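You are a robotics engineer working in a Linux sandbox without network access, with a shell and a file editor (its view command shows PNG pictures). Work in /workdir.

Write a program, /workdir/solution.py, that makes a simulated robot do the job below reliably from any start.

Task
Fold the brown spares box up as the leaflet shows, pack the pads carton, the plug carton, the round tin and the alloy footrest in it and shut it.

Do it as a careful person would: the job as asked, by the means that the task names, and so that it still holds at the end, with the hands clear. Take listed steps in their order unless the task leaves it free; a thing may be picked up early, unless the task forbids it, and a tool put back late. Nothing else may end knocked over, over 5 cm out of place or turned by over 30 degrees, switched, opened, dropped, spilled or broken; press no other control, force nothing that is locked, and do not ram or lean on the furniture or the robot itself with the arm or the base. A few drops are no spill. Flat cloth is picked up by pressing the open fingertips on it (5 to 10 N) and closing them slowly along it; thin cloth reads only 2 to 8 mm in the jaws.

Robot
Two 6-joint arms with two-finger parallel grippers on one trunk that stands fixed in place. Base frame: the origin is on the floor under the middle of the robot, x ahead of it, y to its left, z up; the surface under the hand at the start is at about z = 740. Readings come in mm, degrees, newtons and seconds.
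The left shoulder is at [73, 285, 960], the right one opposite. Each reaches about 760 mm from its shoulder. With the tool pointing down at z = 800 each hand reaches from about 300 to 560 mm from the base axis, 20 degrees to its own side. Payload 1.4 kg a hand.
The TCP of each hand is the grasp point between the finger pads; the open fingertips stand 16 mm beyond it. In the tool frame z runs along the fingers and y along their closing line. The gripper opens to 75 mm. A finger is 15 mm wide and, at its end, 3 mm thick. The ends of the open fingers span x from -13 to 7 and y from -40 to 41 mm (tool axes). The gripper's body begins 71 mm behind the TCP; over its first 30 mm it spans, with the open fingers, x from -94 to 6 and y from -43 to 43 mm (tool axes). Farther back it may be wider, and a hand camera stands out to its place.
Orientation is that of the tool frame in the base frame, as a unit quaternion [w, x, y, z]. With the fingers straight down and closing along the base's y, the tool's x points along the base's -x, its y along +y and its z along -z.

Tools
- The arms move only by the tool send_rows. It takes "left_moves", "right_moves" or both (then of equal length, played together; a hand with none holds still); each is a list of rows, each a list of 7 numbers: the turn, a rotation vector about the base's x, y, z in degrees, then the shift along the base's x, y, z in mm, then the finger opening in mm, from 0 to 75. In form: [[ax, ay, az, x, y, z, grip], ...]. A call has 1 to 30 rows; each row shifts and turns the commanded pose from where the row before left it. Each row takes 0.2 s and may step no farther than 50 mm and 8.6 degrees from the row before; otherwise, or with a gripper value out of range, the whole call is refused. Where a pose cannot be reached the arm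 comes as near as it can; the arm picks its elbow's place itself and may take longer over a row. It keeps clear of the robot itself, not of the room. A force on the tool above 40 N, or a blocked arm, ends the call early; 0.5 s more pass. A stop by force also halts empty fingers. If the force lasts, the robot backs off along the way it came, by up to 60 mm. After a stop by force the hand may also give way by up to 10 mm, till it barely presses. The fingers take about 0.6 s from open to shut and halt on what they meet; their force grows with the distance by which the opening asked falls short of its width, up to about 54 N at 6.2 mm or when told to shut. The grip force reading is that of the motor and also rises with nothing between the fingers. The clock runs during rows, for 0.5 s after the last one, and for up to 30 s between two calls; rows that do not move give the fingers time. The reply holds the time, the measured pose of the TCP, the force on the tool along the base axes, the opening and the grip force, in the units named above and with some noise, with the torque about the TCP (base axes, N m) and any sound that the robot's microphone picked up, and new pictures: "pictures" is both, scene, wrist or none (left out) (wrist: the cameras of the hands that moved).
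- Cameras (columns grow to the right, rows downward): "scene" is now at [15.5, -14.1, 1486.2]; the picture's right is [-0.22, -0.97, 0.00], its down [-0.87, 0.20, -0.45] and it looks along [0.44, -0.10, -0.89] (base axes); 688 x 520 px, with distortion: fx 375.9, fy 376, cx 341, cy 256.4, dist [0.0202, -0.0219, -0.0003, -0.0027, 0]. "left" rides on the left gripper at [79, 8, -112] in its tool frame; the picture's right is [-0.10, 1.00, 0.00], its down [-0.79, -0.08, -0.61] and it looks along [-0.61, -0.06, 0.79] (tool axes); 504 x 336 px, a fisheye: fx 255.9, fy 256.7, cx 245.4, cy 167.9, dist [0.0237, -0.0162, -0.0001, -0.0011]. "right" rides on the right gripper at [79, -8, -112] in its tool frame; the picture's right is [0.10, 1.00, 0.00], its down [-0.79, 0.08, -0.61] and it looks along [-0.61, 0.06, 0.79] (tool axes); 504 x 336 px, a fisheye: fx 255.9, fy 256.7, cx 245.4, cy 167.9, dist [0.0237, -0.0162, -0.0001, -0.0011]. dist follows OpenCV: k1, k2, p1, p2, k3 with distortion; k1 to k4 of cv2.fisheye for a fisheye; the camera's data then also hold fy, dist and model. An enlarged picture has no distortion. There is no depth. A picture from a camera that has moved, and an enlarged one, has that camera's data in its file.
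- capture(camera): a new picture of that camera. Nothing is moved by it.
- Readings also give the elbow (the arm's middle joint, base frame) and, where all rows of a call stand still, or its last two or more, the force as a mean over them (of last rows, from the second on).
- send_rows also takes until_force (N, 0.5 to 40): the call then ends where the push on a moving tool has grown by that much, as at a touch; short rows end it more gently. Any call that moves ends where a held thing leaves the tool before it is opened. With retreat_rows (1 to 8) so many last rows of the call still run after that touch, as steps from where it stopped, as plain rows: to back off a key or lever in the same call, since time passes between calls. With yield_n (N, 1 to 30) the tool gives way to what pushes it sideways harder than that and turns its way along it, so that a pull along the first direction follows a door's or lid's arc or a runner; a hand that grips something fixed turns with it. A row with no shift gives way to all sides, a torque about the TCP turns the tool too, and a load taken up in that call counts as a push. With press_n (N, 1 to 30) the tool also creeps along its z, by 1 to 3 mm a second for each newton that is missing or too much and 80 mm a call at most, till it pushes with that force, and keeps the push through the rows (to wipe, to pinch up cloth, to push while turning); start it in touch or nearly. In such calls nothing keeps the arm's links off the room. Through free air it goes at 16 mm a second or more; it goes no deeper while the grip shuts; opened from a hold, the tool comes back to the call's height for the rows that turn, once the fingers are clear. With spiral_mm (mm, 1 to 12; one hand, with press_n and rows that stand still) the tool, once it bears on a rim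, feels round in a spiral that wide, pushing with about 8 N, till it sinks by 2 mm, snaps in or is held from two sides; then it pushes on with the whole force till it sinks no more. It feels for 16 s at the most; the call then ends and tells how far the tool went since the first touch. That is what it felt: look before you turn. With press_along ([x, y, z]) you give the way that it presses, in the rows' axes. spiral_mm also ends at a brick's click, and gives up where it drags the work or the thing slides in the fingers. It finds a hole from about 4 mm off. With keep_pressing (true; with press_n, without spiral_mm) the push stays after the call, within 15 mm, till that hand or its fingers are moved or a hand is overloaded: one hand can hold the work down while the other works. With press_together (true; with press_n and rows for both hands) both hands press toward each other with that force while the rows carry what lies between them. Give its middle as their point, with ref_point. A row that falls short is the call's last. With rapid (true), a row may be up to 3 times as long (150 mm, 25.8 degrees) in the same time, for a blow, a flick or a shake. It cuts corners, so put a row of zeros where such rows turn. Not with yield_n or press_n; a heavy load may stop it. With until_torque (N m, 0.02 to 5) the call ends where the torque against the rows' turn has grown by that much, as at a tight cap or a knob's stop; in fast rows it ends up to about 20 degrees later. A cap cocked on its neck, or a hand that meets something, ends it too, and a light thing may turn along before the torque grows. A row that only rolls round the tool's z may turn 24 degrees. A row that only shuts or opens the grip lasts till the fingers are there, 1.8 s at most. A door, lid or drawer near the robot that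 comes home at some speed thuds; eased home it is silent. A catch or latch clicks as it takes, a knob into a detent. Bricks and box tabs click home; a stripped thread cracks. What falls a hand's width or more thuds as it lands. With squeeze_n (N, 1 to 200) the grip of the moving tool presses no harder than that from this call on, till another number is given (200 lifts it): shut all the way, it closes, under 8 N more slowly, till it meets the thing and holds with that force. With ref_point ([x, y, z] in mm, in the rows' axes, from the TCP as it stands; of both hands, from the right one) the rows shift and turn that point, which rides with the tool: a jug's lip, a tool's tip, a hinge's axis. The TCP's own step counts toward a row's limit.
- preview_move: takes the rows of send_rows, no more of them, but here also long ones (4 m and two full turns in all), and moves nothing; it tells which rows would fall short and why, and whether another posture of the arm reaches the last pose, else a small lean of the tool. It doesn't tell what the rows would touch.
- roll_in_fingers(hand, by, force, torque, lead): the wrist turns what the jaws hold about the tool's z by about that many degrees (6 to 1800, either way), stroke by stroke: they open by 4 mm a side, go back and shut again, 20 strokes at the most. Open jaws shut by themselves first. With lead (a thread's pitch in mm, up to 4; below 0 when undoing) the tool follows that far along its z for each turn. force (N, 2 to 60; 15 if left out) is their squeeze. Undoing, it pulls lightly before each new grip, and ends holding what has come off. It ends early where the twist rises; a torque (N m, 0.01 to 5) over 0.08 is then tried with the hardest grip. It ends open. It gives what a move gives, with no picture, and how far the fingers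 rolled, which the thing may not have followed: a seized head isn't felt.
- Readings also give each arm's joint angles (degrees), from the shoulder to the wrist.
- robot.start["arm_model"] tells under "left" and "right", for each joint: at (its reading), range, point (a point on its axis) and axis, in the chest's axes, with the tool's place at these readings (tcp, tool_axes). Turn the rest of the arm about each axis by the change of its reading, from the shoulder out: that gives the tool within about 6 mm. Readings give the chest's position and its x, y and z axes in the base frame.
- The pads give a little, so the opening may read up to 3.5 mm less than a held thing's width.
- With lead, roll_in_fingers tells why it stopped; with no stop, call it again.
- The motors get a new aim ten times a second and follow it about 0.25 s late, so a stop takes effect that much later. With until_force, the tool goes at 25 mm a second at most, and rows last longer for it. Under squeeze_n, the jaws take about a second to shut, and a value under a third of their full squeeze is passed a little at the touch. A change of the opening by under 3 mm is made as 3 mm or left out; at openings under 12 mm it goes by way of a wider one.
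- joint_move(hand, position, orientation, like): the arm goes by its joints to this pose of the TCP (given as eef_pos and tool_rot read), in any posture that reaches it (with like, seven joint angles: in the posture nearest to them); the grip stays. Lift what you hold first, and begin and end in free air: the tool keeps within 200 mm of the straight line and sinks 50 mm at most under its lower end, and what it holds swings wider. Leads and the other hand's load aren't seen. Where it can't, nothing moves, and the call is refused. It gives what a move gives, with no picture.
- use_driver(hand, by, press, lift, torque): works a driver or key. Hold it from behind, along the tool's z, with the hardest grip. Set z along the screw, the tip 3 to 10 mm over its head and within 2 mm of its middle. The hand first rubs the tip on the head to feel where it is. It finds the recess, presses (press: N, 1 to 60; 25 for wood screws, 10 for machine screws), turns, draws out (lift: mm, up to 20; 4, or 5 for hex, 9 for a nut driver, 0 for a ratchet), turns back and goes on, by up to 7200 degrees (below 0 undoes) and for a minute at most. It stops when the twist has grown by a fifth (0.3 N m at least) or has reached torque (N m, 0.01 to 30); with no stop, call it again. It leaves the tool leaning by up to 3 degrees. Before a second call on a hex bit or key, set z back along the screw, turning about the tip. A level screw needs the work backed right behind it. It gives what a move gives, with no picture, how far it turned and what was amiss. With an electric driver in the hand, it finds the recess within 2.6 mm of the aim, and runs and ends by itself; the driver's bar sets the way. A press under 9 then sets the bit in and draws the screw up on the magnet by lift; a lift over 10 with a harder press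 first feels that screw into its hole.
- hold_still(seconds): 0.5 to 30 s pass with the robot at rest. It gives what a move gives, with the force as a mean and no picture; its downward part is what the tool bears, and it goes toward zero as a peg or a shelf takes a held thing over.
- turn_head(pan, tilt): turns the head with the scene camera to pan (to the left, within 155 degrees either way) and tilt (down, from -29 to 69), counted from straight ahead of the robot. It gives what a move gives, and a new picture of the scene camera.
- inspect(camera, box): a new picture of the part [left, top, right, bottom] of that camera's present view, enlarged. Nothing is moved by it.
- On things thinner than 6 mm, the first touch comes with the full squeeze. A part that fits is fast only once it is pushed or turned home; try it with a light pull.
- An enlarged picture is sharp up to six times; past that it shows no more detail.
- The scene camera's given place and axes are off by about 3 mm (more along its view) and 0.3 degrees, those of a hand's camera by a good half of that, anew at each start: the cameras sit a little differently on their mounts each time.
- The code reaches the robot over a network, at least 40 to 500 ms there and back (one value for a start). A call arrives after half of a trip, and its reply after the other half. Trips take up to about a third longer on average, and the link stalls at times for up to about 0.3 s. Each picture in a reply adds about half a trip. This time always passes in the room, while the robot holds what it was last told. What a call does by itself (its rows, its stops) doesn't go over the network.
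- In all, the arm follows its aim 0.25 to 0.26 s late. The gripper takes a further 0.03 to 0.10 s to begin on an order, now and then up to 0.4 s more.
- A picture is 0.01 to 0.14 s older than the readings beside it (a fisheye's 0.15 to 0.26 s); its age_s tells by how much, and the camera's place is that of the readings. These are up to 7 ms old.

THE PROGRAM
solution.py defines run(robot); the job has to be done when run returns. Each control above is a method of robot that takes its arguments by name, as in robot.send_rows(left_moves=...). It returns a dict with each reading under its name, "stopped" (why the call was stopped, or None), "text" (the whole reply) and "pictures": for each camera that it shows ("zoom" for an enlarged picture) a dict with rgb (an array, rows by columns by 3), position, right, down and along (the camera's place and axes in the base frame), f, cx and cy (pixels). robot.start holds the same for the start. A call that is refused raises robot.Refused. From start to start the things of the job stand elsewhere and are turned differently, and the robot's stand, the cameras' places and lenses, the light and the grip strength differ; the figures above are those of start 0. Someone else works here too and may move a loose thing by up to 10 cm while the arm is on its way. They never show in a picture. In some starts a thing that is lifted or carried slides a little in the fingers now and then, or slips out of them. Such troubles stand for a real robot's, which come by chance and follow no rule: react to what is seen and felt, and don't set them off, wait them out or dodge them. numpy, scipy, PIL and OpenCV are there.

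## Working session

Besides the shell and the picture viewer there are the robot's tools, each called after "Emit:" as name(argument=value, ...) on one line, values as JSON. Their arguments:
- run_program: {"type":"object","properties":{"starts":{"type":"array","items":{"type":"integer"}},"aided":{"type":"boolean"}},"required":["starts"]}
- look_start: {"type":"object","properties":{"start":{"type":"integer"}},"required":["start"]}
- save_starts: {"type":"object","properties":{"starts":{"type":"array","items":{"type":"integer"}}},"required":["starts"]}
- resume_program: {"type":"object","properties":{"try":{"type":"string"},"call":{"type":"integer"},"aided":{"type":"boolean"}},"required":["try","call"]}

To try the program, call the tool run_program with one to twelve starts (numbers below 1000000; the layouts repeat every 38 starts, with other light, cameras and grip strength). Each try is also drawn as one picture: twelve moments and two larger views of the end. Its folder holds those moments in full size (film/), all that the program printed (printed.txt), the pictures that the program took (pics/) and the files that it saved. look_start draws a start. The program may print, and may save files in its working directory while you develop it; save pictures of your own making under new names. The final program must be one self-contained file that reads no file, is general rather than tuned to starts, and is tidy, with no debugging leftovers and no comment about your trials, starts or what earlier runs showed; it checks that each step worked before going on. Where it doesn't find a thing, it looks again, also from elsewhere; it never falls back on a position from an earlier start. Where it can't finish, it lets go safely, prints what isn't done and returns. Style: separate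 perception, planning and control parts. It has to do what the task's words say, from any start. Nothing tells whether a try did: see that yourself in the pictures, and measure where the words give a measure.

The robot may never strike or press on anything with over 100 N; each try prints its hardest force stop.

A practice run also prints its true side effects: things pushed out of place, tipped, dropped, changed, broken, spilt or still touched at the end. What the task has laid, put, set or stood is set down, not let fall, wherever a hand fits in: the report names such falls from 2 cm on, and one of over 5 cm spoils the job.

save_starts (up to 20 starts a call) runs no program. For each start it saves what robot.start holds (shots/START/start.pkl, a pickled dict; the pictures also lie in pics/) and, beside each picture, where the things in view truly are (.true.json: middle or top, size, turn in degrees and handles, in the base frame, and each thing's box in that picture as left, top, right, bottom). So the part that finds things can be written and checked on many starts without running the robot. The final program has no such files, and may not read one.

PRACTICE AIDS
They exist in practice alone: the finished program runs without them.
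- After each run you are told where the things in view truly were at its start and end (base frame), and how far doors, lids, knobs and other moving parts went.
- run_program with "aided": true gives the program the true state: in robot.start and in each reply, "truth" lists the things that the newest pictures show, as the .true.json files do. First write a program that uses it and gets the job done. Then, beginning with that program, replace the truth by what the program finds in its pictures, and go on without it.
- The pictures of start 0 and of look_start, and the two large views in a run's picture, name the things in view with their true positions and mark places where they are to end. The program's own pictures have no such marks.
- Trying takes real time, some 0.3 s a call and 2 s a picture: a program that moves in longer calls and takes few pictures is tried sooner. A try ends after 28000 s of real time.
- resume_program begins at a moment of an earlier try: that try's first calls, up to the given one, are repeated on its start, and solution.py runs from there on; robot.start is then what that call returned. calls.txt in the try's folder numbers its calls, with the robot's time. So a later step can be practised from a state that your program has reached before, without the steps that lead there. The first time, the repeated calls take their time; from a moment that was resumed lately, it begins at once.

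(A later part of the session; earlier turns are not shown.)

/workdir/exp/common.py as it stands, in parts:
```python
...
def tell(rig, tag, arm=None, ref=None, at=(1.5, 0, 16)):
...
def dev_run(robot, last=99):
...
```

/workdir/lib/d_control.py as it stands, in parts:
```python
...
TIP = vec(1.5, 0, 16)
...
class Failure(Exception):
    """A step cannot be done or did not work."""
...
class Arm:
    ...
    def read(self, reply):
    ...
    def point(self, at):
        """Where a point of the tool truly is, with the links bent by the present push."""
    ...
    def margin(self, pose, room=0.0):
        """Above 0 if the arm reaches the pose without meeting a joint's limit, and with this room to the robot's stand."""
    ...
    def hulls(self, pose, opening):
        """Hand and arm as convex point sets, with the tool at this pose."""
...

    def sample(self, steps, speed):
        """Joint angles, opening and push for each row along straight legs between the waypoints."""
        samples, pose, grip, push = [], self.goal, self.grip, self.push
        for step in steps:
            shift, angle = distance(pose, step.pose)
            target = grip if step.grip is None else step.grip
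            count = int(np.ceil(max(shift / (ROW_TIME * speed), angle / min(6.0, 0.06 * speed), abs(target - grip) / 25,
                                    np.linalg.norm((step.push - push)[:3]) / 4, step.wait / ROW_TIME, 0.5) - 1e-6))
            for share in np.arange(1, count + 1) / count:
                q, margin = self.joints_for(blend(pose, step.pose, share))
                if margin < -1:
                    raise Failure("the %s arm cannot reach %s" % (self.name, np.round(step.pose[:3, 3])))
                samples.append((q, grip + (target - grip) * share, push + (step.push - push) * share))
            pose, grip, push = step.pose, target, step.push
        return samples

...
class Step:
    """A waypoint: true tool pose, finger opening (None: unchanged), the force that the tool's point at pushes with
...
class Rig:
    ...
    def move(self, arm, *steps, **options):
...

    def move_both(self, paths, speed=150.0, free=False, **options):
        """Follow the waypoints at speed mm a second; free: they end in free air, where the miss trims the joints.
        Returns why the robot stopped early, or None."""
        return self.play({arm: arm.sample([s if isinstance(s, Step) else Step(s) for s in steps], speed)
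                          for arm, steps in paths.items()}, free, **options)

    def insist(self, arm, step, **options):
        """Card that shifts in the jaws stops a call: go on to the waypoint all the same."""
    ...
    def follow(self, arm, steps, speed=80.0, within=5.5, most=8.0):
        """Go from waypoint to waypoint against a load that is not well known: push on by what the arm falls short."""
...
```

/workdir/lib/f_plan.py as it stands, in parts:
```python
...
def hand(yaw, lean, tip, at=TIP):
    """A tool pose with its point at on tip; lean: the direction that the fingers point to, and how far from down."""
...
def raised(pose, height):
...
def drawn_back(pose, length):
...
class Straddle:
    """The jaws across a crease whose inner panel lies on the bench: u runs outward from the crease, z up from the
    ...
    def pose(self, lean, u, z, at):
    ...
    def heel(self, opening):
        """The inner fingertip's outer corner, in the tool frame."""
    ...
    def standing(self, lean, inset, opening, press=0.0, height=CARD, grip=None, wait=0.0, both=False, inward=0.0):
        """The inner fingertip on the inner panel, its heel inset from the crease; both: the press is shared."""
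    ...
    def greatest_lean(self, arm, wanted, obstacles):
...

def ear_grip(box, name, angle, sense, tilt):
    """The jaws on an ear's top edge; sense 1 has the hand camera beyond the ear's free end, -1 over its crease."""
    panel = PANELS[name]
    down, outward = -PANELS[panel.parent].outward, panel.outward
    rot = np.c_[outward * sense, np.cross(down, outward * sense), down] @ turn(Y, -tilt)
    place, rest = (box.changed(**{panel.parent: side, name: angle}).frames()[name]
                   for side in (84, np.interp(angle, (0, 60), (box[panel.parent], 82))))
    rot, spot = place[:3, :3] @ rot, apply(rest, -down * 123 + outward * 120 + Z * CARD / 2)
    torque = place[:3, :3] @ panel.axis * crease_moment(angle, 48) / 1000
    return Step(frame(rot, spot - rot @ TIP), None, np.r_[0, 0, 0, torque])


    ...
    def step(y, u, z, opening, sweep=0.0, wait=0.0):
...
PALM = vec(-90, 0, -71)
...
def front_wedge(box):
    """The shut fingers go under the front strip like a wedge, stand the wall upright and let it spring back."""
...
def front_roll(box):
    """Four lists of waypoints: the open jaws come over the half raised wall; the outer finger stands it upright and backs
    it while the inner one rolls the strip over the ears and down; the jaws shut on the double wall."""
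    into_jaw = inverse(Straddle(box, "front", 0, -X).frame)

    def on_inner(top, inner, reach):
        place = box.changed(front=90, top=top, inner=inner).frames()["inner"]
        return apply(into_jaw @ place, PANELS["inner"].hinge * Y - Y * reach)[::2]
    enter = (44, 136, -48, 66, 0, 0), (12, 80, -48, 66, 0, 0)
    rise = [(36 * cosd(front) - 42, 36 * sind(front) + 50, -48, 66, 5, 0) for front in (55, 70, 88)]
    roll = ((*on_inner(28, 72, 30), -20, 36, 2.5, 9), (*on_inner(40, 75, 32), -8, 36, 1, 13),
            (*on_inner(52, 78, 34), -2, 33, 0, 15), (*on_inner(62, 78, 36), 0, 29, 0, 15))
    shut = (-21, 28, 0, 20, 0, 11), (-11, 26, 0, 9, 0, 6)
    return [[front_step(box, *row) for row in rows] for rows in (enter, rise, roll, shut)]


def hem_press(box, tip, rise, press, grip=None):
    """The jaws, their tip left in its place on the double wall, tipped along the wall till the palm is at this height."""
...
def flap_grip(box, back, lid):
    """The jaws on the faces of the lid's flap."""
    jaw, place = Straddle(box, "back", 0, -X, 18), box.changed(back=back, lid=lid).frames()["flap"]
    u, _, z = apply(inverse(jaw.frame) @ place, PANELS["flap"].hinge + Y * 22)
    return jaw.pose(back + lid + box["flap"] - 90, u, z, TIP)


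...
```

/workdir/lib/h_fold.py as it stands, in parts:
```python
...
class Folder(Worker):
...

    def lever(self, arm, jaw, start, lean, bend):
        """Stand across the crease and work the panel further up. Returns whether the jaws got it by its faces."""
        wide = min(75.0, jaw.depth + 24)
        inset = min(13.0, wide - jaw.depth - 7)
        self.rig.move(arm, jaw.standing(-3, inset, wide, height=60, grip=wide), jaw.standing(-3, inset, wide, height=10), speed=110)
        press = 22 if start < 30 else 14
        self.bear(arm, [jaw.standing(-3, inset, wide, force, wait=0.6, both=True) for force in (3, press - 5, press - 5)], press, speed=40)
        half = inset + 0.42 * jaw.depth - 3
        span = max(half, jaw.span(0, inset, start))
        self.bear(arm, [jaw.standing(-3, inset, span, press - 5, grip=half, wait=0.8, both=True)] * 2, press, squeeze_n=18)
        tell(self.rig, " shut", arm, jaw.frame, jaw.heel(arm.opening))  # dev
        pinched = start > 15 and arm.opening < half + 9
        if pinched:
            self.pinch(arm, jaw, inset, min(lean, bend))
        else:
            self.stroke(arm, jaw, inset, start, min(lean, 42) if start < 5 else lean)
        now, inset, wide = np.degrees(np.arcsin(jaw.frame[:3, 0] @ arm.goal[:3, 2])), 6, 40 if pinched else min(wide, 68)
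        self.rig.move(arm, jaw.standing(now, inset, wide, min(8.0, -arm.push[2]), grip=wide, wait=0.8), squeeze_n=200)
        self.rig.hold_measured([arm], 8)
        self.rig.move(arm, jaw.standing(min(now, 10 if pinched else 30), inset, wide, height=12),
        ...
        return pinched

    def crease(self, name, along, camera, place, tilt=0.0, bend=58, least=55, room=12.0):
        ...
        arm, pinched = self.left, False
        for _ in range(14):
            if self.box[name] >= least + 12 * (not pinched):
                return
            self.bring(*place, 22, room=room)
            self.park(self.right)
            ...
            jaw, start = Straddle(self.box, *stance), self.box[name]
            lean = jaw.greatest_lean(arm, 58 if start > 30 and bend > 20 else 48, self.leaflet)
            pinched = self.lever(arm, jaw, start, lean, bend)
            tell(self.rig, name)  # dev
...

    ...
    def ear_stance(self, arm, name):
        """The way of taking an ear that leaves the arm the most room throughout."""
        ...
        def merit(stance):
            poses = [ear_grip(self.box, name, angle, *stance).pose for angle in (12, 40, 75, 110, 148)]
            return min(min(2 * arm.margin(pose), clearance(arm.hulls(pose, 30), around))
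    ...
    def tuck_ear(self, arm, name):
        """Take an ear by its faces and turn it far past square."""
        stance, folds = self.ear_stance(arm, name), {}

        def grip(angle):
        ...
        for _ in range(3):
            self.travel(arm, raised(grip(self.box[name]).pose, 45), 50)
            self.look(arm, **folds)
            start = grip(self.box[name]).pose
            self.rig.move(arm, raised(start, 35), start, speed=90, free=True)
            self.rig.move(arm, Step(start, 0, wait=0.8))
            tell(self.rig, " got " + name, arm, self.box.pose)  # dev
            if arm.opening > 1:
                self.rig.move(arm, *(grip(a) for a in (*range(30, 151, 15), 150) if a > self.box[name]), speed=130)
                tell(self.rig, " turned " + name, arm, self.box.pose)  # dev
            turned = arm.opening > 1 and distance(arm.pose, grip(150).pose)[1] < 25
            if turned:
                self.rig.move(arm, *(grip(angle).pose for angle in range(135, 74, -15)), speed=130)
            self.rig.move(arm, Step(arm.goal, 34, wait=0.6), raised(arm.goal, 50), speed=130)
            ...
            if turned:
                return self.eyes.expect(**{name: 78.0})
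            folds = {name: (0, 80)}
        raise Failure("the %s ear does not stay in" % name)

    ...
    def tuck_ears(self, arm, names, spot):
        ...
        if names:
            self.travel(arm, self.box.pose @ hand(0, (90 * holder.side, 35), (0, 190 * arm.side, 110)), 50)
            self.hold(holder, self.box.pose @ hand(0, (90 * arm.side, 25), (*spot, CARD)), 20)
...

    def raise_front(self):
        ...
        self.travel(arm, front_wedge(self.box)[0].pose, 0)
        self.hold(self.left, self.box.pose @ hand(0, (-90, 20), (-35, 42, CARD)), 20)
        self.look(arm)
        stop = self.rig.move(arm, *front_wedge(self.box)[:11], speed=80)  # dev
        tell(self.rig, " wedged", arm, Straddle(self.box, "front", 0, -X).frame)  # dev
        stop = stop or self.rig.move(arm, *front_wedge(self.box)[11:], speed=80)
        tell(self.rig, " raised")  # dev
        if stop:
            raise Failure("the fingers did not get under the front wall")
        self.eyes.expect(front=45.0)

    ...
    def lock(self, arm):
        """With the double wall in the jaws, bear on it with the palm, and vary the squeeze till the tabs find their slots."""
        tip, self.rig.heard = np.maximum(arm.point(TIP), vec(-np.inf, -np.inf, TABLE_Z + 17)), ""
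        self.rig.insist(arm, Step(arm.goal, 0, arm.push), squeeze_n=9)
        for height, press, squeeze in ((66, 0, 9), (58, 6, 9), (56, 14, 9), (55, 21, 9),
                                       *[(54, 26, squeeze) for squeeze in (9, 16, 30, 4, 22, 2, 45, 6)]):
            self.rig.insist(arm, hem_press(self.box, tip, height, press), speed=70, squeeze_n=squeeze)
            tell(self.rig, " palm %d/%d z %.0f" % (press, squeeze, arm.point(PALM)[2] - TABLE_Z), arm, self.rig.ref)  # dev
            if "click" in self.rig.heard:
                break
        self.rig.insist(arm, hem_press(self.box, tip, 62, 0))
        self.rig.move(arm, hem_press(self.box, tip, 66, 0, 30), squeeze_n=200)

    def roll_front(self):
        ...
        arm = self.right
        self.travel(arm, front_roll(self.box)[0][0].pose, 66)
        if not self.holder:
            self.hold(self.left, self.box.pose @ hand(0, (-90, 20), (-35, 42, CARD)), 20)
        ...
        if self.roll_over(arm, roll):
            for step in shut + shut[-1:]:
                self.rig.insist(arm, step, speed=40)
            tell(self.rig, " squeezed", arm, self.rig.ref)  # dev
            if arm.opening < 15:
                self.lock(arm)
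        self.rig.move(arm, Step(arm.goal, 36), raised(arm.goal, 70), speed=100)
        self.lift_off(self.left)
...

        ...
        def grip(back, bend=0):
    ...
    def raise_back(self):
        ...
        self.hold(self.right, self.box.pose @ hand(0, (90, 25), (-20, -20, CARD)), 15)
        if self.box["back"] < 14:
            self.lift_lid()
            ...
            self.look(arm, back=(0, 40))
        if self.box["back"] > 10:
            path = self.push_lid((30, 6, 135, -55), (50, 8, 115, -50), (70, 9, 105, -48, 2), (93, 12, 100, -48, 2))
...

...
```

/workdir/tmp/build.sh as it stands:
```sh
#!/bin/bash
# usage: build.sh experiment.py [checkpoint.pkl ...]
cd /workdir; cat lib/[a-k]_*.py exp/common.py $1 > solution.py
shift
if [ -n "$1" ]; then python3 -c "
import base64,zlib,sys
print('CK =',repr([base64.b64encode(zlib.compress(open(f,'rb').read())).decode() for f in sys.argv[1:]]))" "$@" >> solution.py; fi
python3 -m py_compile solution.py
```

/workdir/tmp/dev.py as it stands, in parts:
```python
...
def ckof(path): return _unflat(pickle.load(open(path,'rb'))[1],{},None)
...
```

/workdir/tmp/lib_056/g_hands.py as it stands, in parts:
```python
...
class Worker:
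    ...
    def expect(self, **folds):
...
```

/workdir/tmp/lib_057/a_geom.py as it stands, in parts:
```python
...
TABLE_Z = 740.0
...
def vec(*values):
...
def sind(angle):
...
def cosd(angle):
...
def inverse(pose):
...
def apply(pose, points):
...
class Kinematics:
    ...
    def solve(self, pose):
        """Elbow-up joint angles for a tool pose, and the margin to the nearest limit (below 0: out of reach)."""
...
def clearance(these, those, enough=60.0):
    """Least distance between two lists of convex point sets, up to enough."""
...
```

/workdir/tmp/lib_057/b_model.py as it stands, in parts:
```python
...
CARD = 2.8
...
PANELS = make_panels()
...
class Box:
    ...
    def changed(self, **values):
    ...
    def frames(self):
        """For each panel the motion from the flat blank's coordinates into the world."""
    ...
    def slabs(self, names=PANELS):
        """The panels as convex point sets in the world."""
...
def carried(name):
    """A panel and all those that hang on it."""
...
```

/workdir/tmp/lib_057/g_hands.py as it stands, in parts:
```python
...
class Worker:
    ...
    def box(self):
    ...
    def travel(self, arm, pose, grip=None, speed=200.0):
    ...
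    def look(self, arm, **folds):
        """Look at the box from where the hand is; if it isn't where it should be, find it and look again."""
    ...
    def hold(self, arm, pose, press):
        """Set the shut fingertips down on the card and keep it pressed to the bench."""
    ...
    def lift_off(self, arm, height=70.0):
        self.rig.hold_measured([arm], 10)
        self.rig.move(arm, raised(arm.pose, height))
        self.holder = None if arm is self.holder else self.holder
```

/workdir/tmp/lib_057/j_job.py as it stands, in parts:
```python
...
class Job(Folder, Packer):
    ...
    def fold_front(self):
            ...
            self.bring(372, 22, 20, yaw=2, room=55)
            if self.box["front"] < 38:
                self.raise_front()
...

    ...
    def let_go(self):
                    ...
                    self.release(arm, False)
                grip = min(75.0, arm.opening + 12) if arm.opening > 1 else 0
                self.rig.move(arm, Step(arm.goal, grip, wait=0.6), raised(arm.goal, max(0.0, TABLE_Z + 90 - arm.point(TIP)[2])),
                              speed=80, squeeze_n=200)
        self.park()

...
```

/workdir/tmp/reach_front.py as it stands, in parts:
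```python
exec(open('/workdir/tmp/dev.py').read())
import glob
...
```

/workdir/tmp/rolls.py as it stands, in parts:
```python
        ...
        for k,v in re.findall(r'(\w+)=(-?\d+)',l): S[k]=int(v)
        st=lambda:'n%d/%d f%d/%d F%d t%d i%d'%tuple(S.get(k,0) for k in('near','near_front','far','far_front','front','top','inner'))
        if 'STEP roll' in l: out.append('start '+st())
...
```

```bash
cd /workdir && cat > tmp/t1.py <<'E'
exec(open('/workdir/tmp/dev.py').read())
job=ckof(sorted(glob.glob('/workdir/runs/057_start12/ck_5_*.pkl'))[0])
arm=job.left
b=job.box.changed(x=380,y=120,yaw=6,near=41)
jaw=Straddle(b,'near',32,Y,20)
for lean in (40,44,48,50,52,54,58):
    p=jaw.standing(lean,3,26).pose
    H=arm.hulls(p,26)
    print(lean, round(arm.margin(p)), [round(clearance([h],b.slabs(carried('far')))) for h in H], [int(h[:,2].min()-740) for h in H], arm.kin.solve(p)[0].round())
for h in H: print(apply(inverse(b.pose),h).min(0).round(),apply(inverse(b.pose),h).max(0).round())
E
python3 tmp/t1.py; sed -n '/^def arm_parts/,/^def [b-z]/p' lib/a_geom.py; grep -h -E " (lever|bent) 5[0-9]" runs/05[67]*/log.txt | grep -E "near=1[0-9][0-9]" | sed -E 's/ tip.*\|//' | sort -k3 | cut -c1-100
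```

```text
40 28 [60, 60, 60, 60, 60, 60, 60, 34] [21, 2, 38, 79, 62, 171, 174, 87] [ 21.  47. 101.  60.  54. -64.]
44 22 [60, 60, 60, 60, 60, 60, 60, 21] [22, 2, 32, 73, 57, 171, 163, 74] [ 21.  51.  96.  65.  53. -66.]
48 17 [60, 60, 57, 60, 60, 60, 60, 7] [24, 2, 27, 66, 53, 171, 151, 61] [ 20.  55.  91.  71.  52. -68.]
50 14 [60, 60, 53, 60, 60, 60, 60, 1] [25, 2, 24, 63, 51, 171, 144, 54] [ 20.  57.  88.  74.  52. -69.]
52 11 [60, 60, 50, 56, 60, 60, 60, 0] [25, 2, 21, 59, 48, 171, 137, 47] [ 19.  60.  86.  77.  51. -70.]
54 8 [60, 60, 47, 49, 60, 60, 60, 0] [26, 2, 18, 56, 46, 172, 130, 41] [ 19.  62.  83.  80.  51. -71.]
58 2 [60, 60, 43, 37, 60, 60, 60, 0] [27, 2, 12, 48, 41, 172, 115, 27] [ 18.  66.  78.  86.  50. -73.]
[-105.  -30.   27.] [ -6.  64. 107.]
[-90. -30.   3.] [19. 64. 66.]
[-60. -34.  13.] [ 53.  74. 137.]
[-17.  -7.  49.] [118.  91. 168.]
[-39.  59.  41.] [ 29. 173. 100.]
[-338.   46.  173.] [ -0. 260. 376.]
[-124.  -31.  115.] [174. 163. 411.]
[  5. -46.  28.] [207. 101. 214.]
def arm_parts(kin, q):
    """Upper arm, forearm and wrist motors as convex point sets in the world."""
    motions, p = kin.links(q), kin.points
    parts = ((1, p[1], corners((-38, 38), (-42, 42), (-30, 300))),
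             (2, p[2], corners((-35,), (-42, 42), (-35, 95)) + corners((280,), (-38, 38), (25, 95))),
             (3, p[3], corners((-35, 105), (-38, 38), (-35, 90))))
    return [apply(motions[link], origin + np.array(points, float)) for link, origin, points in parts]
[565.9] bent 50 l g 3.8 gF 54 (404 130 744 3 1) near=131 
[567.6] bent 52 l g 4.2 gF 57 (399 120 746 2 3) near=131 far=82 
[779.9] bent 52 l g 4.2 gF 57 (408 121 745 6 2) near=133 
[744.2] bent 52 l g 4.5 gF 57 (405 119 745 5 2) near=133 
[549.6] bent 52 l g 4.6 gF 54 (400 116 745 5 2) near=131 
[423.6] lever 54 40 l g 24.2 gF 0 near=116 far=60 
[710.9] lever 54 41 l g 25.8 gF 0 near=115 far=57 far_back=-6 
[524.2] bent 54 l g 4.4 gF 52 (382 117 751 5 6) near=131 near_back=-2 far=81 
[444.1] bent 54 l g 5.3 gF 51 (388 128 746 3 3) near=134 far=63 far_back=-7 
```

```bash
cd /workdir && cat > tmp/t1.py <<'E'
exec(open('/workdir/tmp/dev.py').read())
job=ckof(sorted(glob.glob('/workdir/runs/057_start17/ck_11_*.pkl'))[0])
arm=job.left
print([round(job.box[k]) for k in ('x','y','yaw','flap','lid')])
for flap in (58,70):
  for yaw in (-4,4,10):
    for y in (-110,-85,-60):
        print(flap,yaw,y,' | '.join(' '.join('%3.0f'%arm.margin(flap_grip(job.box.changed(x=x,y=y,yaw=yaw,flap=flap),back,min(9,back/2))) for back in (0,24,32,40,48)) for x in (360,378,396)))
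b=job.box.changed(flap=70)
for back in (0,24,32,40,48): print(arm.kin.solve(flap_grip(b,back,9)))
print(arm.kin.limits)
E
python3 tmp/t1.py; grep -h -E " lifted| let go|got flap|look.* flap [0-9]" runs/05[67]*/log.txt | cut -c1-140
```

```text
[392, -86, 4, 57, 0]
58 -4 -110  38  42  38  25  11 |  47  45  37  25  10 |  55  46  36  24   9
58 -4 -85  38  42  39  28  15 |  47  45  39  28  15 |  54  47  38  27  14
58 -4 -60  38  42  41  31  19 |  47  45  41  30  18 |  53  48  40  30  18
58 4 -110  12  43  35  22   6 |  21  42  35  21   5 |  30  42  35  21   4
58 4 -85  12  42  37  24  10 |  21  42  37  24  10 |  30  42  37  24   9
58 4 -60  12  42  39  27  14 |  21  42  39  27  13 |  30  42  38  26  13
58 10 -110  -7  43  33  18   2 |   2  43  33  18   2 |  11  43  33  18   1
58 10 -85  -7  43  35  21   6 |   2  43  35  21   6 |  12  43  35  21   5
58 10 -60  -7  43  36  24  10 |   3  42  37  24   9 |  12  42  37  24   9
70 -4 -110  38  41  30  16  -1 |  47  41  29  15  -3 |  56  40  28  14  -5
70 -4 -85  38  41  33  20   4 |  47  43  32  19   4 |  56  43  31  18   2
70 -4 -60  38  41  36  23   9 |  47  44  35  23   9 |  56  45  35  23   8
70 4 -110  13  39  25  10  -8 |  22  39  25   9 -10 |  31  38  24   8 -12
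70 4 -85  13  41  28  14  -3 |  22  41  28  13  -4 |  31  41  28  13  -5
70 4 -60  13  41  31  17   2 |  22  41  31  17   2 |  31  41  31  17   1
70 10 -110  -4  36  21   6 -13 |   5  36  21   5 -14 |  14  36  21   4 -17
70 10 -85  -4  38  24   9  -7 |   5  38  24   9  -8 |  14  38  24   9 -10
70 10 -60  -4  41  27  13  -3 |   5  41  27  13  -3 |  14  41  27  12  -4
(array([  9.3,  14.9, 132.2,  12.7,  84.1,  16.5]), np.float64(42.76864938552973))
(array([ 28.4,  16.4, 107. ,  47.8, 110.3,  29.2]), np.float64(40.15376939589288))
(array([ 34.3,  22.7,  94.3,  61.2, 117.3,  35. ]), np.float64(26.818186799589057))
(array([ 39.5,  31.7,  78.8,  76.2, 123.1,  41.3]), np.float64(11.8157969448514))
(array([ 44.1,  44.2,  58.2,  94. , 127.6,  48.1]), np.float64(-6.042781315157242))
[[-148.  173.]
 [ -88.  118.]
 [   2.  175.]
 [ -88.   88.]
 [   2.  178.]
 [-118.  118.]]
   look l True #463 n 141 sup 0.96 box 378 -86 3.9 (379 -86 4) flap 1(9)
   look l True #471 n 134 sup 0.91 box 379 -86 4.0 (379 -84 4) flap 15(24)
   look l True #479 n 147 sup 1.00 box 378 -89 3.8 (378 -89 4) flap 38(41)
   look l True #488 n 150 sup 0.99 box 379 -86 3.9 (378 -88 4) flap 55(58)
   look l True #602 n 85 sup 0.70 box 390 -89 -3.4 (389 -88 0) flap 46(58) near_wing 73(95) far 73(89) far_front 104(82)
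[1262.2] got flap l g 2.3 gF 54 tip [ -2 320 14] off [-2 2 -3] rot [1 1 1] F [-0 1 3] lag 8/1 | flap=47 
[1265.9] lifted l g 2.3 gF 54 tip [ -2 208 199] off [-2 3 0] rot [-1 0 4] F [-6 6 -6] lag 5/4 | (387 -85 741 1 0) flap=43 lid=12 back=48 
[1270.5] let go | (390 -83 741 -1 0) flap=53 back=14 lid=-1 
   look HEAD False #711 n 79 sup 0.60 box 391 -121 -1.8 (392 -123 -2) flap 90(50) near 75(89) far_front 120(82)
   look l True #492 n 142 sup 0.96 box 374 -80 1.3 (379 -81 1) flap 0(8)
   look l True #500 n 142 sup 0.98 box 372 -79 1.5 (378 -79 2) flap 1(8)
   look l True #508 n 147 sup 1.00 box 372 -77 1.7 (377 -77 2) flap 22(24)
   look l True #516 n 146 sup 1.00 box 371 -80 1.4 (377 -81 2) flap 40(42)
   look l True #525 n 147 sup 0.99 box 374 -76 2.0 (378 -79 2) flap 56(59)
   look l True #661 n 99 sup 0.88 box 391 -80 -5.6 (398 -85 -6) flap 65(58)
[1414.9] got flap l g 2.0 gF 57 tip [ 1 310 22] off [ 1 -1 0] rot [-0 -0 -0] F [-4 -1 2] lag 5/1 | flap=65 
[1418.5] lifted l g 2.0 gF 57 tip [ -2 198 198] off [-2 -1 2] rot [-1 0 -0] F [-5 6 -3] lag 3/2 | (397 -84 741 -6 0) lid=12 
[1423.8] let go | flap=59 back=13 
   look HEAD False #684 n 69 sup 0.27 box 397 -50 -6.3 (398 -83 -7) front 99(90) top 90(89) inner 90(91) back 42(32) flap 61(59) near 100(89
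   look HEAD True #688 n 215 sup 0.67 box 393 -84 -5.4 (398 -83 -7) front 95(90) top 104(89) inner 94(91) back 35(32) flap 43(59) near 92(89
   look r True #690 n 56 sup 0.89 box 391 -85 -7.0 (398 -83 -7) top 104(89) flap 43(59) near_wing 80(94)
   look r True #701 n 53 sup 0.83 box 387 -84 -5.7 (398 -83 -7) top 104(89) flap 43(59) near_wing 80(94)
   look r True #712 n 58 sup 0.89 box 388 -79 -6.3 (398 -83 -7) top 104(89) flap 43(59) near_wing 80(94)
   look r True #723 n 53 sup 0.83 box 389 -74 -6.6 (398 -83 -7) top 104(89) flap 43(59) near_wing 80(94)
   look l True #413 n 147 sup 1.00 box 377 -81 5.5 (384 -77 5) flap 10(9)
   look l True #421 n 151 sup 1.00 box 377 -82 5.1 (384 -79 5) flap 23(26)
   look l True #429 n 146 sup 1.00 box 374 -86 4.2 (381 -83 4) flap 43(46)
   look l True #438 n 153 sup 0.99 box 375 -83 4.5 (381 -82 5) flap 57(60)
   look l True #555 n 114 sup 0.90 box 381 -85 2.3 (387 -83 2) flap 64(59)
[1405.9] got flap l g 2.1 gF 58 tip [ 2 314 21] off [2 2 0] rot [ 0 -0 0] F [-6 1 5] lag 5/0 | flap=64 
[1409.9] lifted l g 2.1 gF 58 tip [ -1 202 199] off [-1 2 3] rot [-0 -0 0] F [-6 8 -4] lag 3/1 | lid=12 
[1415.5] let go | (387 -80 741 2 0) flap=60 back=14 
   look HEAD True #655 n 112 sup 0.72 box 384 -124 1.5 (389 -122 1) flap 90(36)
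   look HEAD True #659 n 151 sup 0.68 box 384 -123 1.5 (389 -122 1) back 52(90) lid 44(84) flap 62(36)
   look HEAD True #661 n 154 sup 0.69 box 384 -125 1.6 (389 -122 1) back 51(90) lid 44(84) flap 62(36)
   look HEAD True #663 n 153 sup 0.69 box 384 -125 1.6 (389 -122 1) back 51(90) lid 44(84) flap 62(36)
   look HEAD True #665 n 159 sup 0.71 box 384 -125 1.6 (389 -122 1) back 51(90) lid 44(84) flap 61(36)
   look HEAD True #667 n 158 sup 0.71 box 384 -125 1.6 (389 -122 1) back 52(90) lid 43(84) flap 61(36)
   look l True #573 n 148 sup 0.98 chi 0 box 377 -77 7.4 (380 -74 7) flap 1(8)
   look l True #581 n 135 sup 0.91 chi 1 box 377 -76 7.7 (380 -72 8) flap 13(22)
   look l True #589 n 154 sup 1.00 chi 2 box 377 -77 7.4 (380 -75 7) flap 38(40)
   look l True #598 n 154 sup 0.99 chi 1 box 379 -71 7.8 (380 -72 7) flap 56(59)
   look l True #739 n 140 sup 0.77 chi 4 box 396 -90 4.4 (396 -87 4) flap 70(58)
[1568.3] got flap l g 2.0 gF 53 tip [ 2 311 21] off [ 2 2 -1] rot [ 1 -0 0] F [-6 2 2] lag 5/1 | flap=71 
[1571.7] lifted l g 2.0 gF 53 tip [ -3 224 180] off [-3 0 2] rot [-0 0 1] F [-6 7 -3] lag 4/1 | flap=67 lid=12 
[1576.1] let go | (396 -85 741 4 0) flap=59 back=10 
   look l True #758 n 117 sup 0.93 chi 9 box 392 -84 4.7 (396 -85 4) flap 64(59)
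[1605.5] got flap l g 2.0 gF 53 tip [ -0 304 57] off [-1 -1 -2] rot [0 0 0] F [ 1 -0 2] lag 6/1 | flap=65 
[1608.2] lifted l g 2.0 gF 53 tip [ -3 223 180] off [-3 -2 2] rot [-1 0 0] F [-6 7 -4] lag 5/2 | flap=62 lid=10 
[1613.0] let go | flap=59 back=12 
   look l True #777 n 107 sup 0.88 chi 8 box 391 -82 4.5 (396 -83 4) flap 65(59)
[1640.2] got flap l g 2.0 gF 53 tip [ -1 302 65] off [-1 -1 -2] rot [0 0 0] F [1 0 1] lag 6/1 | flap=66 
[1643.0] lifted l g 2.0 gF 53 tip [ -3 224 178] off [-3 -1 0] rot [-0 0 1] F [-6 7 -3] lag 5/2 | flap=64 lid=10 
[1647.4] let go | (396 -81 741 5 0) flap=59 
   look HEAD True #869 n 119 sup 0.62 chi 3 box 392 -63 5.4 (394 -63 5) lid 90(70) flap 90(-6)
   look HEAD True #873 n 137 sup 0.70 chi 3 box 391 -60 5.4 (394 -63 5) back 50(86) lid 45(70) flap 60(-6)
   look HEAD True #875 n 169 sup 0.77 chi 3 box 392 -66 5.4 (394 -63 5) back 45(86) lid 58(70) flap 60(-6)
   look r False #877 n 94 sup 0.55 chi 3 box 392 -66 5.4 (394 -63 5) back 45(86) flap 60(-6)
   look HEAD True #880 n 167 sup 0.77 chi 3 box 392 -66 5.4 (394 -63 5) back 45(86) flap 60(-6)
   look r False #882 n 66 sup 0.44 chi 3 box 392 -66 5.4 (394 -63 5) back 45(86) flap 60(-6)
   look HEAD True #909 n 114 sup 0.70 chi 3 box 405 -174 7.2 (406 -172 7) top 90(78) back 90(57) lid 90(54) flap 90(-5) near_back 90(119) fa
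   look HEAD True #913 n 179 sup 0.70 chi 3 box 405 -173 7.2 (406 -172 7) top 90(78) flap 60(-5) near_back 92(119) far_back 92(130)
   look HEAD True #915 n 187 sup 0.77 chi 3 box 405 -172 7.2 (406 -172 7) top 90(78) back 50(57) lid 55(54) flap 60(-5) near_back 92(119) fa
   look r False #917 n 67 sup 0.59 chi 3 box 405 -172 7.2 (406 -172 7) top 90(78) flap 60(-5) near_back 92(119) far_back 92(130)
   look HEAD True #920 n 191 sup 0.78 chi 3 box 405 -173 7.2 (406 -172 7) top 90(78) flap 60(-5) near_back 92(119) far_back 92(130)
   look r False #922 n 65 sup 0.54 chi 3 box 405 -173 7.2 (406 -172 7) top 90(78) flap 60(-5) near_back 92(119) far_back 92(130)
   look HEAD True #936 n 183 sup 0.77 chi 3 box 416 -243 7.6 (417 -242 7) top 90(76) inner 90(103) flap 60(-5)
   look HEAD True #938 n 183 sup 0.77 chi 3 box 416 -243 7.6 (417 -242 7) top 90(76) inner 90(103) back 49(57) lid 58(56) flap 60(-5)
```

```bash
cd /workdir && cp -r lib tmp/lib_061 && python3 - <<'E'
import re
def sub(path, old, new):
    s=open(path).read(); assert s.count(old)==1,(path,old[:60],s.count(old)); open(path,'w').write(s.replace(old,new))
D,F,H,J,G='lib/d_control.py','lib/f_plan.py','lib/h_fold.py','lib/j_job.py','lib/g_hands.py'
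# loose sampling
sub(D,'''    def sample(self, steps, speed):
        """Joint angles, opening and push for each row along straight legs between the waypoints."""''','''    def sample(self, steps, speed, loose=False):
        """Joint angles, opening and push for each row along straight legs between the waypoints.
        loose: what is out of reach is only come near to."""''')
sub(D,'''                if margin < -1:
                    raise Failure("the %s arm cannot reach %s" % (self.name, np.round(step.pose[:3, 3])))
                samples.append((q, grip''','''                if margin < -1 and not loose:
                    raise Failure("the %s arm cannot reach %s" % (self.name, np.round(step.pose[:3, 3])))
                q = np.clip(q, *self.kin.limits.T)
                samples.append((q, grip''')
sub(D,'def move_both(self, paths, speed=150.0, free=False, **options):','def move_both(self, paths, speed=150.0, free=False, loose=False, **options):')
sub(D,'else Step(s) for s in steps], speed)','else Step(s) for s in steps], speed, loose)')
sub(J,'''                grip = min(75.0, arm.opening + 12) if arm.opening > 1 else 0
                self.rig.move(arm, Step(arm.goal, grip, wait=0.6), raised(arm.goal, max(0.0, TABLE_Z + 90 - arm.point(TIP)[2])),
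                              speed=80, squeeze_n=200)''','''                low = max(0.0, TABLE_Z + 100 - arm.point(TIP)[2])
                out = drawn_back(arm.goal, min(low, 40.0))
                self.rig.move(arm, Step(arm.goal, min(75.0, arm.opening + 25) * (arm.opening > 1)), Step(arm.goal, wait=0.8),
                              out, raised(out, low - out[2, 3] + arm.goal[2, 3]), speed=80, loose=True, squeeze_n=200)''')
sub(G,'''        self.rig.move(arm, raised(arm.pose, height))''','''        self.rig.move(arm, raised(arm.pose, height), loose=True)''')
# lever
sub(H,'''            lean = jaw.greatest_lean(arm, 58 if start > 30 and bend > 20 else 48, self.leaflet)
            pinched = self.lever(arm, jaw, start, lean, bend)''','''            across = [other for other in ("far", "far_wing") if other != name and self.box[other] > 30 and name.startswith("near")]
            obstacles = self.leaflet + self.box.slabs([panel for other in across for panel in carried(other)])
            lean = jaw.greatest_lean(arm, 58 if start > 30 and bend > 20 else 48, obstacles)
            pinched = self.lever(arm, jaw, start, lean, bend, (-5, -3, -6.5, -4)[n % 4])''')
sub(H,'''        for _ in range(14):
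            if self.box[name] >= least''','''        for n in range(14):
            if self.box[name] >= least''')
sub(H,'''    def lever(self, arm, jaw, start, lean, bend):
        """Stand across the crease and work the panel further up. Returns whether the jaws got it by its faces."""''','''    def lever(self, arm, jaw, start, lean, bend, dip):
        """Stand across the crease, leaning by dip so that the outer fingertip is on the bench, and work the panel further up.
        Returns whether the jaws got it by its faces."""''')
sub(H,'jaw.standing(-3, inset, wide, height=60, grip=wide), jaw.standing(-3, inset, wide, height=10)','jaw.standing(dip, inset, wide, height=60, grip=wide), jaw.standing(dip, inset, wide, height=12)')
sub(H,'[jaw.standing(-3, inset, wide, force,','[jaw.standing(dip, inset, wide, force,')
sub(H,'[jaw.standing(-3, inset, span, press - 5,','[jaw.standing(dip, inset, span, press - 5,')
sub(H,'tell(self.rig, " shut", arm,','tell(self.rig, " shut %g" % dip, arm,')
# ears
sub(H,'for angle in (12, 40, 75, 110, 148)]','for angle in (12, 40, 75, 110, EAR_TURN[name.split("_")[1]])]')
sub(H,'''        stance, folds = self.ear_stance(arm, name), {}
''','''        stance, folds, most = self.ear_stance(arm, name), {}, EAR_TURN[name.split("_")[1]]
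''')
sub(H,'raised(grip(self.box[name]).pose, 45), 50)','raised(grip(self.box[name]).pose, 45), 68)')
sub(H,'for a in (*range(30, 151, 15), 150) if','for a in (*range(30, most + 1, 15), most) if')
sub(H,'grip(150).pose)[1] < 25','grip(most).pose)[1] < 25')
sub(H,'range(135, 74, -15)), speed=130)','range(most - 15, most - 76, -15)), speed=130)')
sub(H,'''                return self.eyes.expect(**{name: 78.0})
            folds = {name: (0, 80)}''','''                return self.eyes.expect(**{name: 0.52 * most})
            folds = {PANELS[name].parent: (54, 90), name: (-12, 80)}''')
sub(H,'(0, 190 * arm.side, 110)), 50)','(0, 190 * arm.side, 110)), 68)')
sub(F,'''def ear_grip(''','''EAR_TURN = {"back": 150, "front": 165}


def ear_grip(''')
# front
sub(F,'''    """Four lists of waypoints: the open jaws come over the half raised wall; the outer finger stands it upright and backs
    it while the inner one rolls the strip over the ears and down; the jaws shut on the double wall."""''','''    """Four lists of waypoints: the open jaws come to the half raised wall and stand it upright, by the strip's face or, if
    the strip is bent far over already, by the wall's; the outer finger backs it while the inner one rolls the strip over
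    the ears and down; the jaws shut on the double wall."""''')
sub(F,'''    def on_inner(top, inner, reach):
        place = box.changed(front=90, top=top, inner=inner).frames()["inner"]''','''    def on_inner(top, inner, reach, front=90):
        place = box.changed(front=front, top=top, inner=inner).frames()["inner"]''')
sub(F,'''    enter = (44, 136, -48, 66, 0, 0), (12, 80, -48, 66, 0, 0)
    rise = [(36 * cosd(front) - 42, 36 * sind(front) + 50, -48, 66, 5, 0) for front in (55, 70, 88)]
''','''    if box["top"] + box["inner"] > 82:
        enter = (50, 136, -48, 66, 0, 0), (18, 78, -48, 66, 0, 0)
        rise = [(36 * cosd(front) - 44, 36 * sind(front) + 50, -48, 66, 6, 0) for front in (55, 70, 90)]
    else:
        enter = (72, 130, -48, 46, 0, 0), (62, 76, -48, 46, 0, 0)
        rise = [(*on_inner(2, inner, 30, front), -48, 46, inward, down) for front, inner, inward, down in
                ((46, 50, 1, -0.5), (60, 56, 3, 0), (75, 63, 3.5, 2), (88, 74, 3, 4))]
''')
sub(F,'shut = (-21, 28, 0, 20, 0, 11), (-11, 26, 0, 9, 0, 6)','shut = (-21, 28, 0, 20, 0, 9), (-11, 26, 0, 9, 0, 3), (-8, 25, 0, 0, 0, 1)')
sub(H,'''        tip, self.rig.heard = np.maximum(arm.point(TIP), vec(-np.inf, -np.inf, TABLE_Z + 17)), ""
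        self.rig.insist(arm, Step(arm.goal, 0, arm.push), squeeze_n=9)
        for height, press, squeeze in ((66, 0, 9), (58, 6, 9), (56, 14, 9), (55, 21, 9),
                                       *[(54, 26, squeeze) for squeeze in (9, 16, 30, 4, 22, 2, 45, 6)]):
            self.rig.insist(arm, hem_press(self.box, tip, height, press), speed=70, squeeze_n=squeeze)
''','''        tip, self.rig.heard = np.maximum(arm.point(TIP), vec(-np.inf, -np.inf, TABLE_Z + 17)), ""
        self.rig.insist(arm, Step(arm.goal, 0, arm.push, wait=0.6), squeeze_n=9)
        self.rig.insist(arm, hem_press(self.box, tip, 66, 0), speed=70)
        self.rig.insist(arm, hem_press(self.box, tip, 58, 6), speed=70)
        height = np.clip(arm.point(PALM)[2] - TABLE_Z, 58, 70) - 8
        tell(self.rig, " palm 6 z %.0f" % (height + 8), arm, self.rig.ref)  # dev
        for press, squeeze in ((14, 9), (21, 9), (25, 9), (25, 4), (22, 200), (25, 8), (27, 3), (22, 200), (27, 13), (22, 200), (27, 5)):
            self.rig.insist(arm, hem_press(self.box, tip, height, press), speed=70, squeeze_n=squeeze)
''')
sub(H,'''        self.rig.insist(arm, hem_press(self.box, tip, 62, 0))
        self.rig.move(arm, hem_press(self.box, tip, 66, 0, 30), squeeze_n=200)''','''        self.rig.insist(arm, hem_press(self.box, tip, height + 8, 0))
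        self.rig.move(arm, hem_press(self.box, tip, height + 12, 0, 30), squeeze_n=200)''')
sub(H,'''        self.travel(arm, front_roll(self.box)[0][0].pose, 66)
''','''        first = front_roll(self.box)[0][0]
        self.travel(arm, first.pose, first.grip)
''')
sub(H,'''            for step in shut + shut[-1:]:
                self.rig.insist(arm, step, speed=40)
            tell(self.rig, " squeezed", arm, self.rig.ref)  # dev
            if arm.opening < 15:
                self.lock(arm)
        self.rig.move(arm, Step(arm.goal, 36), raised(arm.goal, 70), speed=100)''','''            self.rig.follow(arm, shut, speed=40, within=9)
            self.rig.insist(arm, Step(arm.goal, 0, arm.push, wait=0.8))
            tell(self.rig, " squeezed", arm, self.rig.ref)  # dev
            if 6 < arm.opening < 13:
                self.lock(arm)
        self.rig.move(arm, Step(arm.goal, 36 if arm.opening < 38 else 75, wait=0.6), raised(arm.goal, 70), speed=100, loose=True)''')
sub(H,'''        stop = self.rig.move(arm, *front_wedge(self.box)[:11], speed=80)  # dev
        tell(self.rig, " wedged", arm, Straddle(self.box, "front", 0, -X).frame)  # dev
        stop = stop or self.rig.move(arm, *front_wedge(self.box)[11:], speed=80)
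''','''        stop = self.rig.move(arm, *front_wedge(self.box), speed=80)
''')
sub(H,'''        if stop:
            raise Failure("the fingers did not get under the front wall")
        self.eyes.expect(front=45.0)''','''        self.eyes.expect(front=42.0)
        if stop:
            raise Failure("the fingers did not get under the front wall")''')
sub(H,'''            self.hold(self.left, self.box.pose @ hand(0, (-90, 20), (-35, 42, CARD)), 20)
        self.look(arm)
        enter,''','''            self.hold(self.left, self.box.pose @ hand(0, (-90, 20), (-35, 42, CARD)), 20)
        self.look(arm, front=(0, 70))
        if self.box["front"] < 22:
            raise Failure("the front wall does not stay up")
        enter,''')
sub(J,'if self.box["front"] < 38:','if self.box["front"] < 30:')
# lid lift
sub(F,'return jaw.pose(back + lid + box["flap"] - 90, u, z, TIP)','return jaw.pose(back + lid + min(box["flap"], 58) - 90, u, z, TIP)')
sub(H,'if self.box["back"] < 14:','if self.box["back"] < 12:')
sub(H,'if self.box["back"] > 10:','if self.box["back"] > 6:')
E
grep -n "def follow" -A 22 lib/d_control.py | head -5; python3 tmp/fake.py 1 | tail -5
```

```text
255:    def follow(self, arm, steps, speed=80.0, within=5.5, most=8.0):
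256-        """Go from waypoint to waypoint against a load that is not well known: push on by what the arm falls short."""
257-        extra = np.zeros(6)
258-        for step in steps:
259-            for _ in range(2):Traceback (most recent call last):
  File "/workdir/tmp/fake.py", line 87, in <module>
    t0=time.time(); run(f); print(N,'dry run ended: t',round(f.t),'calls',f.calls,'pics',f.pics,'cpu',round(time.time()-t0),'stage',getattr(f.job,'stage',0), 'leaflet',f.job.leaflet and f.job.leaflet[0][:2,:2].round().tolist())
                    ~~~^^^
  File "solution.py", line 2385, in run
  File "solution.py", line 2221, in close
  File "solution.py", line 1531, in travel
  File "solution.py", line 1016, in play
  File "solution.py", line 2321, in g
  File "/workdir/tmp/fake.py", line 55, in send_rows
    s.pose[h]=frame(turn(r[:3])@s.pose[h][:3,:3],s.pose[h][:3,3]+r[3:6]); s.open[h]=max(r[6],2 if s.t>0 and any(f in ('tuck_ear','lift_lid') for f in (sys._getframe(k).f_code.co_name for k in range(2,10))) else 0)+(20 if h=='left' and s.sq<20 and 0<r[6]<55 and s.calls%3==0 else 0)
                                                                                                            ~~~^^^^^^^^^^^^^^^^^^^^^^^^^^^^^^^^^^^^^^^^^^^^^^^^^^^^^^^^^^^^^^^^^^^^^^^^^^^^^^^^^^^^^^^^^^^^^^
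  File "/workdir/tmp/fake.py", line 55, in <genexpr>
    s.pose[h]=frame(turn(r[:3])@s.pose[h][:3,:3],s.pose[h][:3,3]+r[3:6]); s.open[h]=max(r[6],2 if s.t>0 and any(f in ('tuck_ear','lift_lid') for f in (sys._getframe(k).f_code.co_name for k in range(2,10))) else 0)+(20 if h=='left' and s.sq<20 and 0<r[6]<55 and s.calls%3==0 else 0)
                                                                                                                                                      ^^^^^^^^^^^^^^^^^^^^^^^^^^^^^^^^^^^^^^^^^^^^^^^^^^^^^^
  File "/workdir/tmp/fake.py", line 55, in <genexpr>
    s.pose[h]=frame(turn(r[:3])@s.pose[h][:3,:3],s.pose[h][:3,3]+r[3:6]); s.open[h]=max(r[6],2 if s.t>0 and any(f in ('tuck_ear','lift_lid') for f in (sys._getframe(k).f_code.co_name for k in range(2,10))) else 0)+(20 if h=='left' and s.sq<20 and 0<r[6]<55 and s.calls%3==0 else 0)
                                                                                                                                                       ~~~~~~~~~~~~~^^^
ValueError: call stack is not deep enough
```

```bash
cd /workdir && python3 - <<'E'
def sub(path, old, new):
    s=open(path).read(); assert s.count(old)==1,(path,old[:60],s.count(old)); open(path,'w').write(s.replace(old,new))
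F='lib/f_plan.py'
sub(F,'''        enter = (72, 130, -48, 46, 0, 0), (62, 76, -48, 46, 0, 0)
''','''        start = min(box["front"], 46)
        enter = [(*(on_inner(2, 45, 28, start) + shift), -48, 46, 0, 0) for shift in ((32, 55), (20, 0))]
''')
sub(F,'((46, 50, 1, -0.5), (60, 56, 3, 0)','((start + 3, 50, 1, -0.5), (60, 56, 3, 0)')
E
tmp/build.sh exp/full.py && python3 tmp/fake.py 1 | tail -3; cat > tmp/t1.py <<'E'
exec(open('/workdir/tmp/dev.py').read())
job=ckof(sorted(glob.glob('/workdir/runs/057_start12/ck_6_*.pkl'))[0])
b=job.box.changed(x=375,y=14,yaw=2,front=42,near_back=92,far_back=92)
job.eyes.box=b
J=inverse(Straddle(b,'front',0,-X).frame)
jaw=Straddle(b,'front',0,-X)
for hook in (0,1):
  for part in front_roll(b.changed(top=35,inner=68,front=50) if hook else b):
    for s in part:
        print(apply(J@s.pose,jaw.heel(s.grip-3))[::2].round(), apply(J@s.pose,jaw.heel(-s.grip-9))[::2].round(), s.grip, round(job.right.margin(s.pose)))
    print()
job.left.goal=b.pose @ hand(0, (-90, 25), (-10,112, CARD))
for yaw in (-4,2,8):
  for x in (360,375,390):
    job.eyes.box=b.changed(x=x,yaw=yaw); job.left.goal=job.box.pose @ hand(0, (-90, 25), (-10,112, CARD))
    for n in ('far_front','near_front'): job.ear_stance(job.right,n)
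E
python3 tmp/t1.py | paste -sd' ' | sed 's/  */ /g' | fold -w 200
```

```text
1 dry run ended: t 972 calls 382 pics 76 cpu 15 stage 17 leaflet [[720.0, -75.0], [584.0, 323.0]]
[ 78. 125.] [111. 88.] 46 36 [66. 70.] [99. 33.] 46 35 [40. 74.] [73. 37.] 46 35 [17. 80.] [50. 44.] 46 34 [-7. 80.] [26. 43.] 46 34 [-27. 71.] [ 6. 34.] 46 33 [-33. 57.] [ 4. 43.] 36 33 [-34. 47.] [ 
5. 42.] 36 32 [-32. 38.] [ 4. 37.] 33 32 [-30. 31.] [ 2. 31.] 29 32 [-21. 28.] [ 2. 28.] 20 32 [-11. 26.] [ 1. 26.] 9 32 [-4. 25.] [-0. 25.] 0 32 [ 50. 136.] [96. 85.] 66 35 [18. 78.] [64. 27.] 66 34 
[-23. 79.] [23. 28.] 66 34 [-32. 84.] [14. 33.] 66 34 [-44. 86.] [ 2. 35.] 66 33 [-33. 57.] [ 4. 43.] 36 33 [-34. 47.] [ 5. 42.] 36 32 [-32. 38.] [ 4. 37.] 33 32 [-30. 31.] [ 2. 31.] 29 32 [-21. 28.] 
[ 2. 28.] 20 32 [-11. 26.] [ 1. 26.] 9 32 [-4. 25.] [-0. 25.] 0 32 stance (1, 0) 25 stance (-1, -14) 7 stance (1, 0) 22 stance (-1, -14) 10 stance (1, 0) 10 stance (-1, -14) 10 stance (1, 0) 21 stance
 (-1, -14) 20 stance (1, 0) 10 stance (-1, -14) 20 stance (1, 14) -9 stance (-1, 0) 23 stance (1, 14) 10 stance (-1, 0) 30 stance (1, 14) -2 stance (-1, 0) 39 stance (1, 14) -15 stance (-1, 0) 42
```

```bash
cd /workdir && python3 - <<'E'
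def sub(path, old, new):
    s=open(path).read(); assert s.count(old)==1,(path,old[:60],s.count(old)); open(path,'w').write(s.replace(old,new))
F,H='lib/f_plan.py','lib/h_fold.py'
sub(F,'''EAR_TURN = {"back": 150, "front": 165}


''','')
sub(H,'for angle in (12, 40, 75, 110, EAR_TURN[name.split("_")[1]])]','for angle in (12, 40, 75, 110, 152)]')
sub(H,'''        stance, folds, most = self.ear_stance(arm, name), {}, EAR_TURN[name.split("_")[1]]
''','''        stance, folds = self.ear_stance(arm, name), {}
''')
sub(H,'''            start = grip(self.box[name]).pose
''','''            start = grip(self.box[name]).pose
            most = max([150] + [angle for angle in (155, 160, 165) if name.endswith("front") and arm.margin(grip(angle).pose) > 2])
''')
sub(H,'''        """Take an ear by its faces and turn it far past square."""''','''        """Take an ear by its faces and turn it far past square; a front ear that stands out would drag on the front wall."""''')
sub(H,'tell(self.rig, " turned " + name, arm','tell(self.rig, " turned %d " % most + name, arm')
E
cat > exp/mid.py <<'E'
def run(robot):
    dev_run(robot, 8)
E
ls runs/057_start{0,3,23,12,9,24,28,17,11,1}/ck_[456]_* | tr '\n' ' '
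```

```text
runs/057_start0/ck_4_140.pkl runs/057_start0/ck_5_185.pkl runs/057_start0/ck_6_263.pkl runs/057_start1/ck_4_114.pkl runs/057_start1/ck_5_167.pkl runs/057_start1/ck_6_247.pkl runs/057_start11/ck_4_129.pkl runs/057_start11/ck_5_190.pkl runs/057_start11/ck_6_254.pkl runs/057_start12/ck_4_119.pkl runs/057_start12/ck_5_172.pkl runs/057_start12/ck_6_380.pkl runs/057_start17/ck_4_171.pkl runs/057_start17/ck_5_232.pkl runs/057_start17/ck_6_313.pkl runs/057_start23/ck_4_97.pkl runs/057_start23/ck_5_151.pkl runs/057_start23/ck_6_245.pkl runs/057_start24/ck_4_97.pkl runs/057_start24/ck_5_152.pkl runs/057_start24/ck_6_224.pkl runs/057_start28/ck_4_161.pkl runs/057_start28/ck_5_227.pkl runs/057_start28/ck_6_308.pkl runs/057_start3/ck_4_90.pkl runs/057_start3/ck_5_143.pkl runs/057_start3/ck_6_208.pkl runs/057_start9/ck_4_106.pkl runs/057_start9/ck_5_159.pkl runs/057_start9/ck_6_221.pkl 
```

```bash
cd /workdir && tmp/build.sh exp/mid.py runs/057_start23/ck_6_245.pkl runs/057_start9/ck_6_221.pkl
```

```text
(no output)
```

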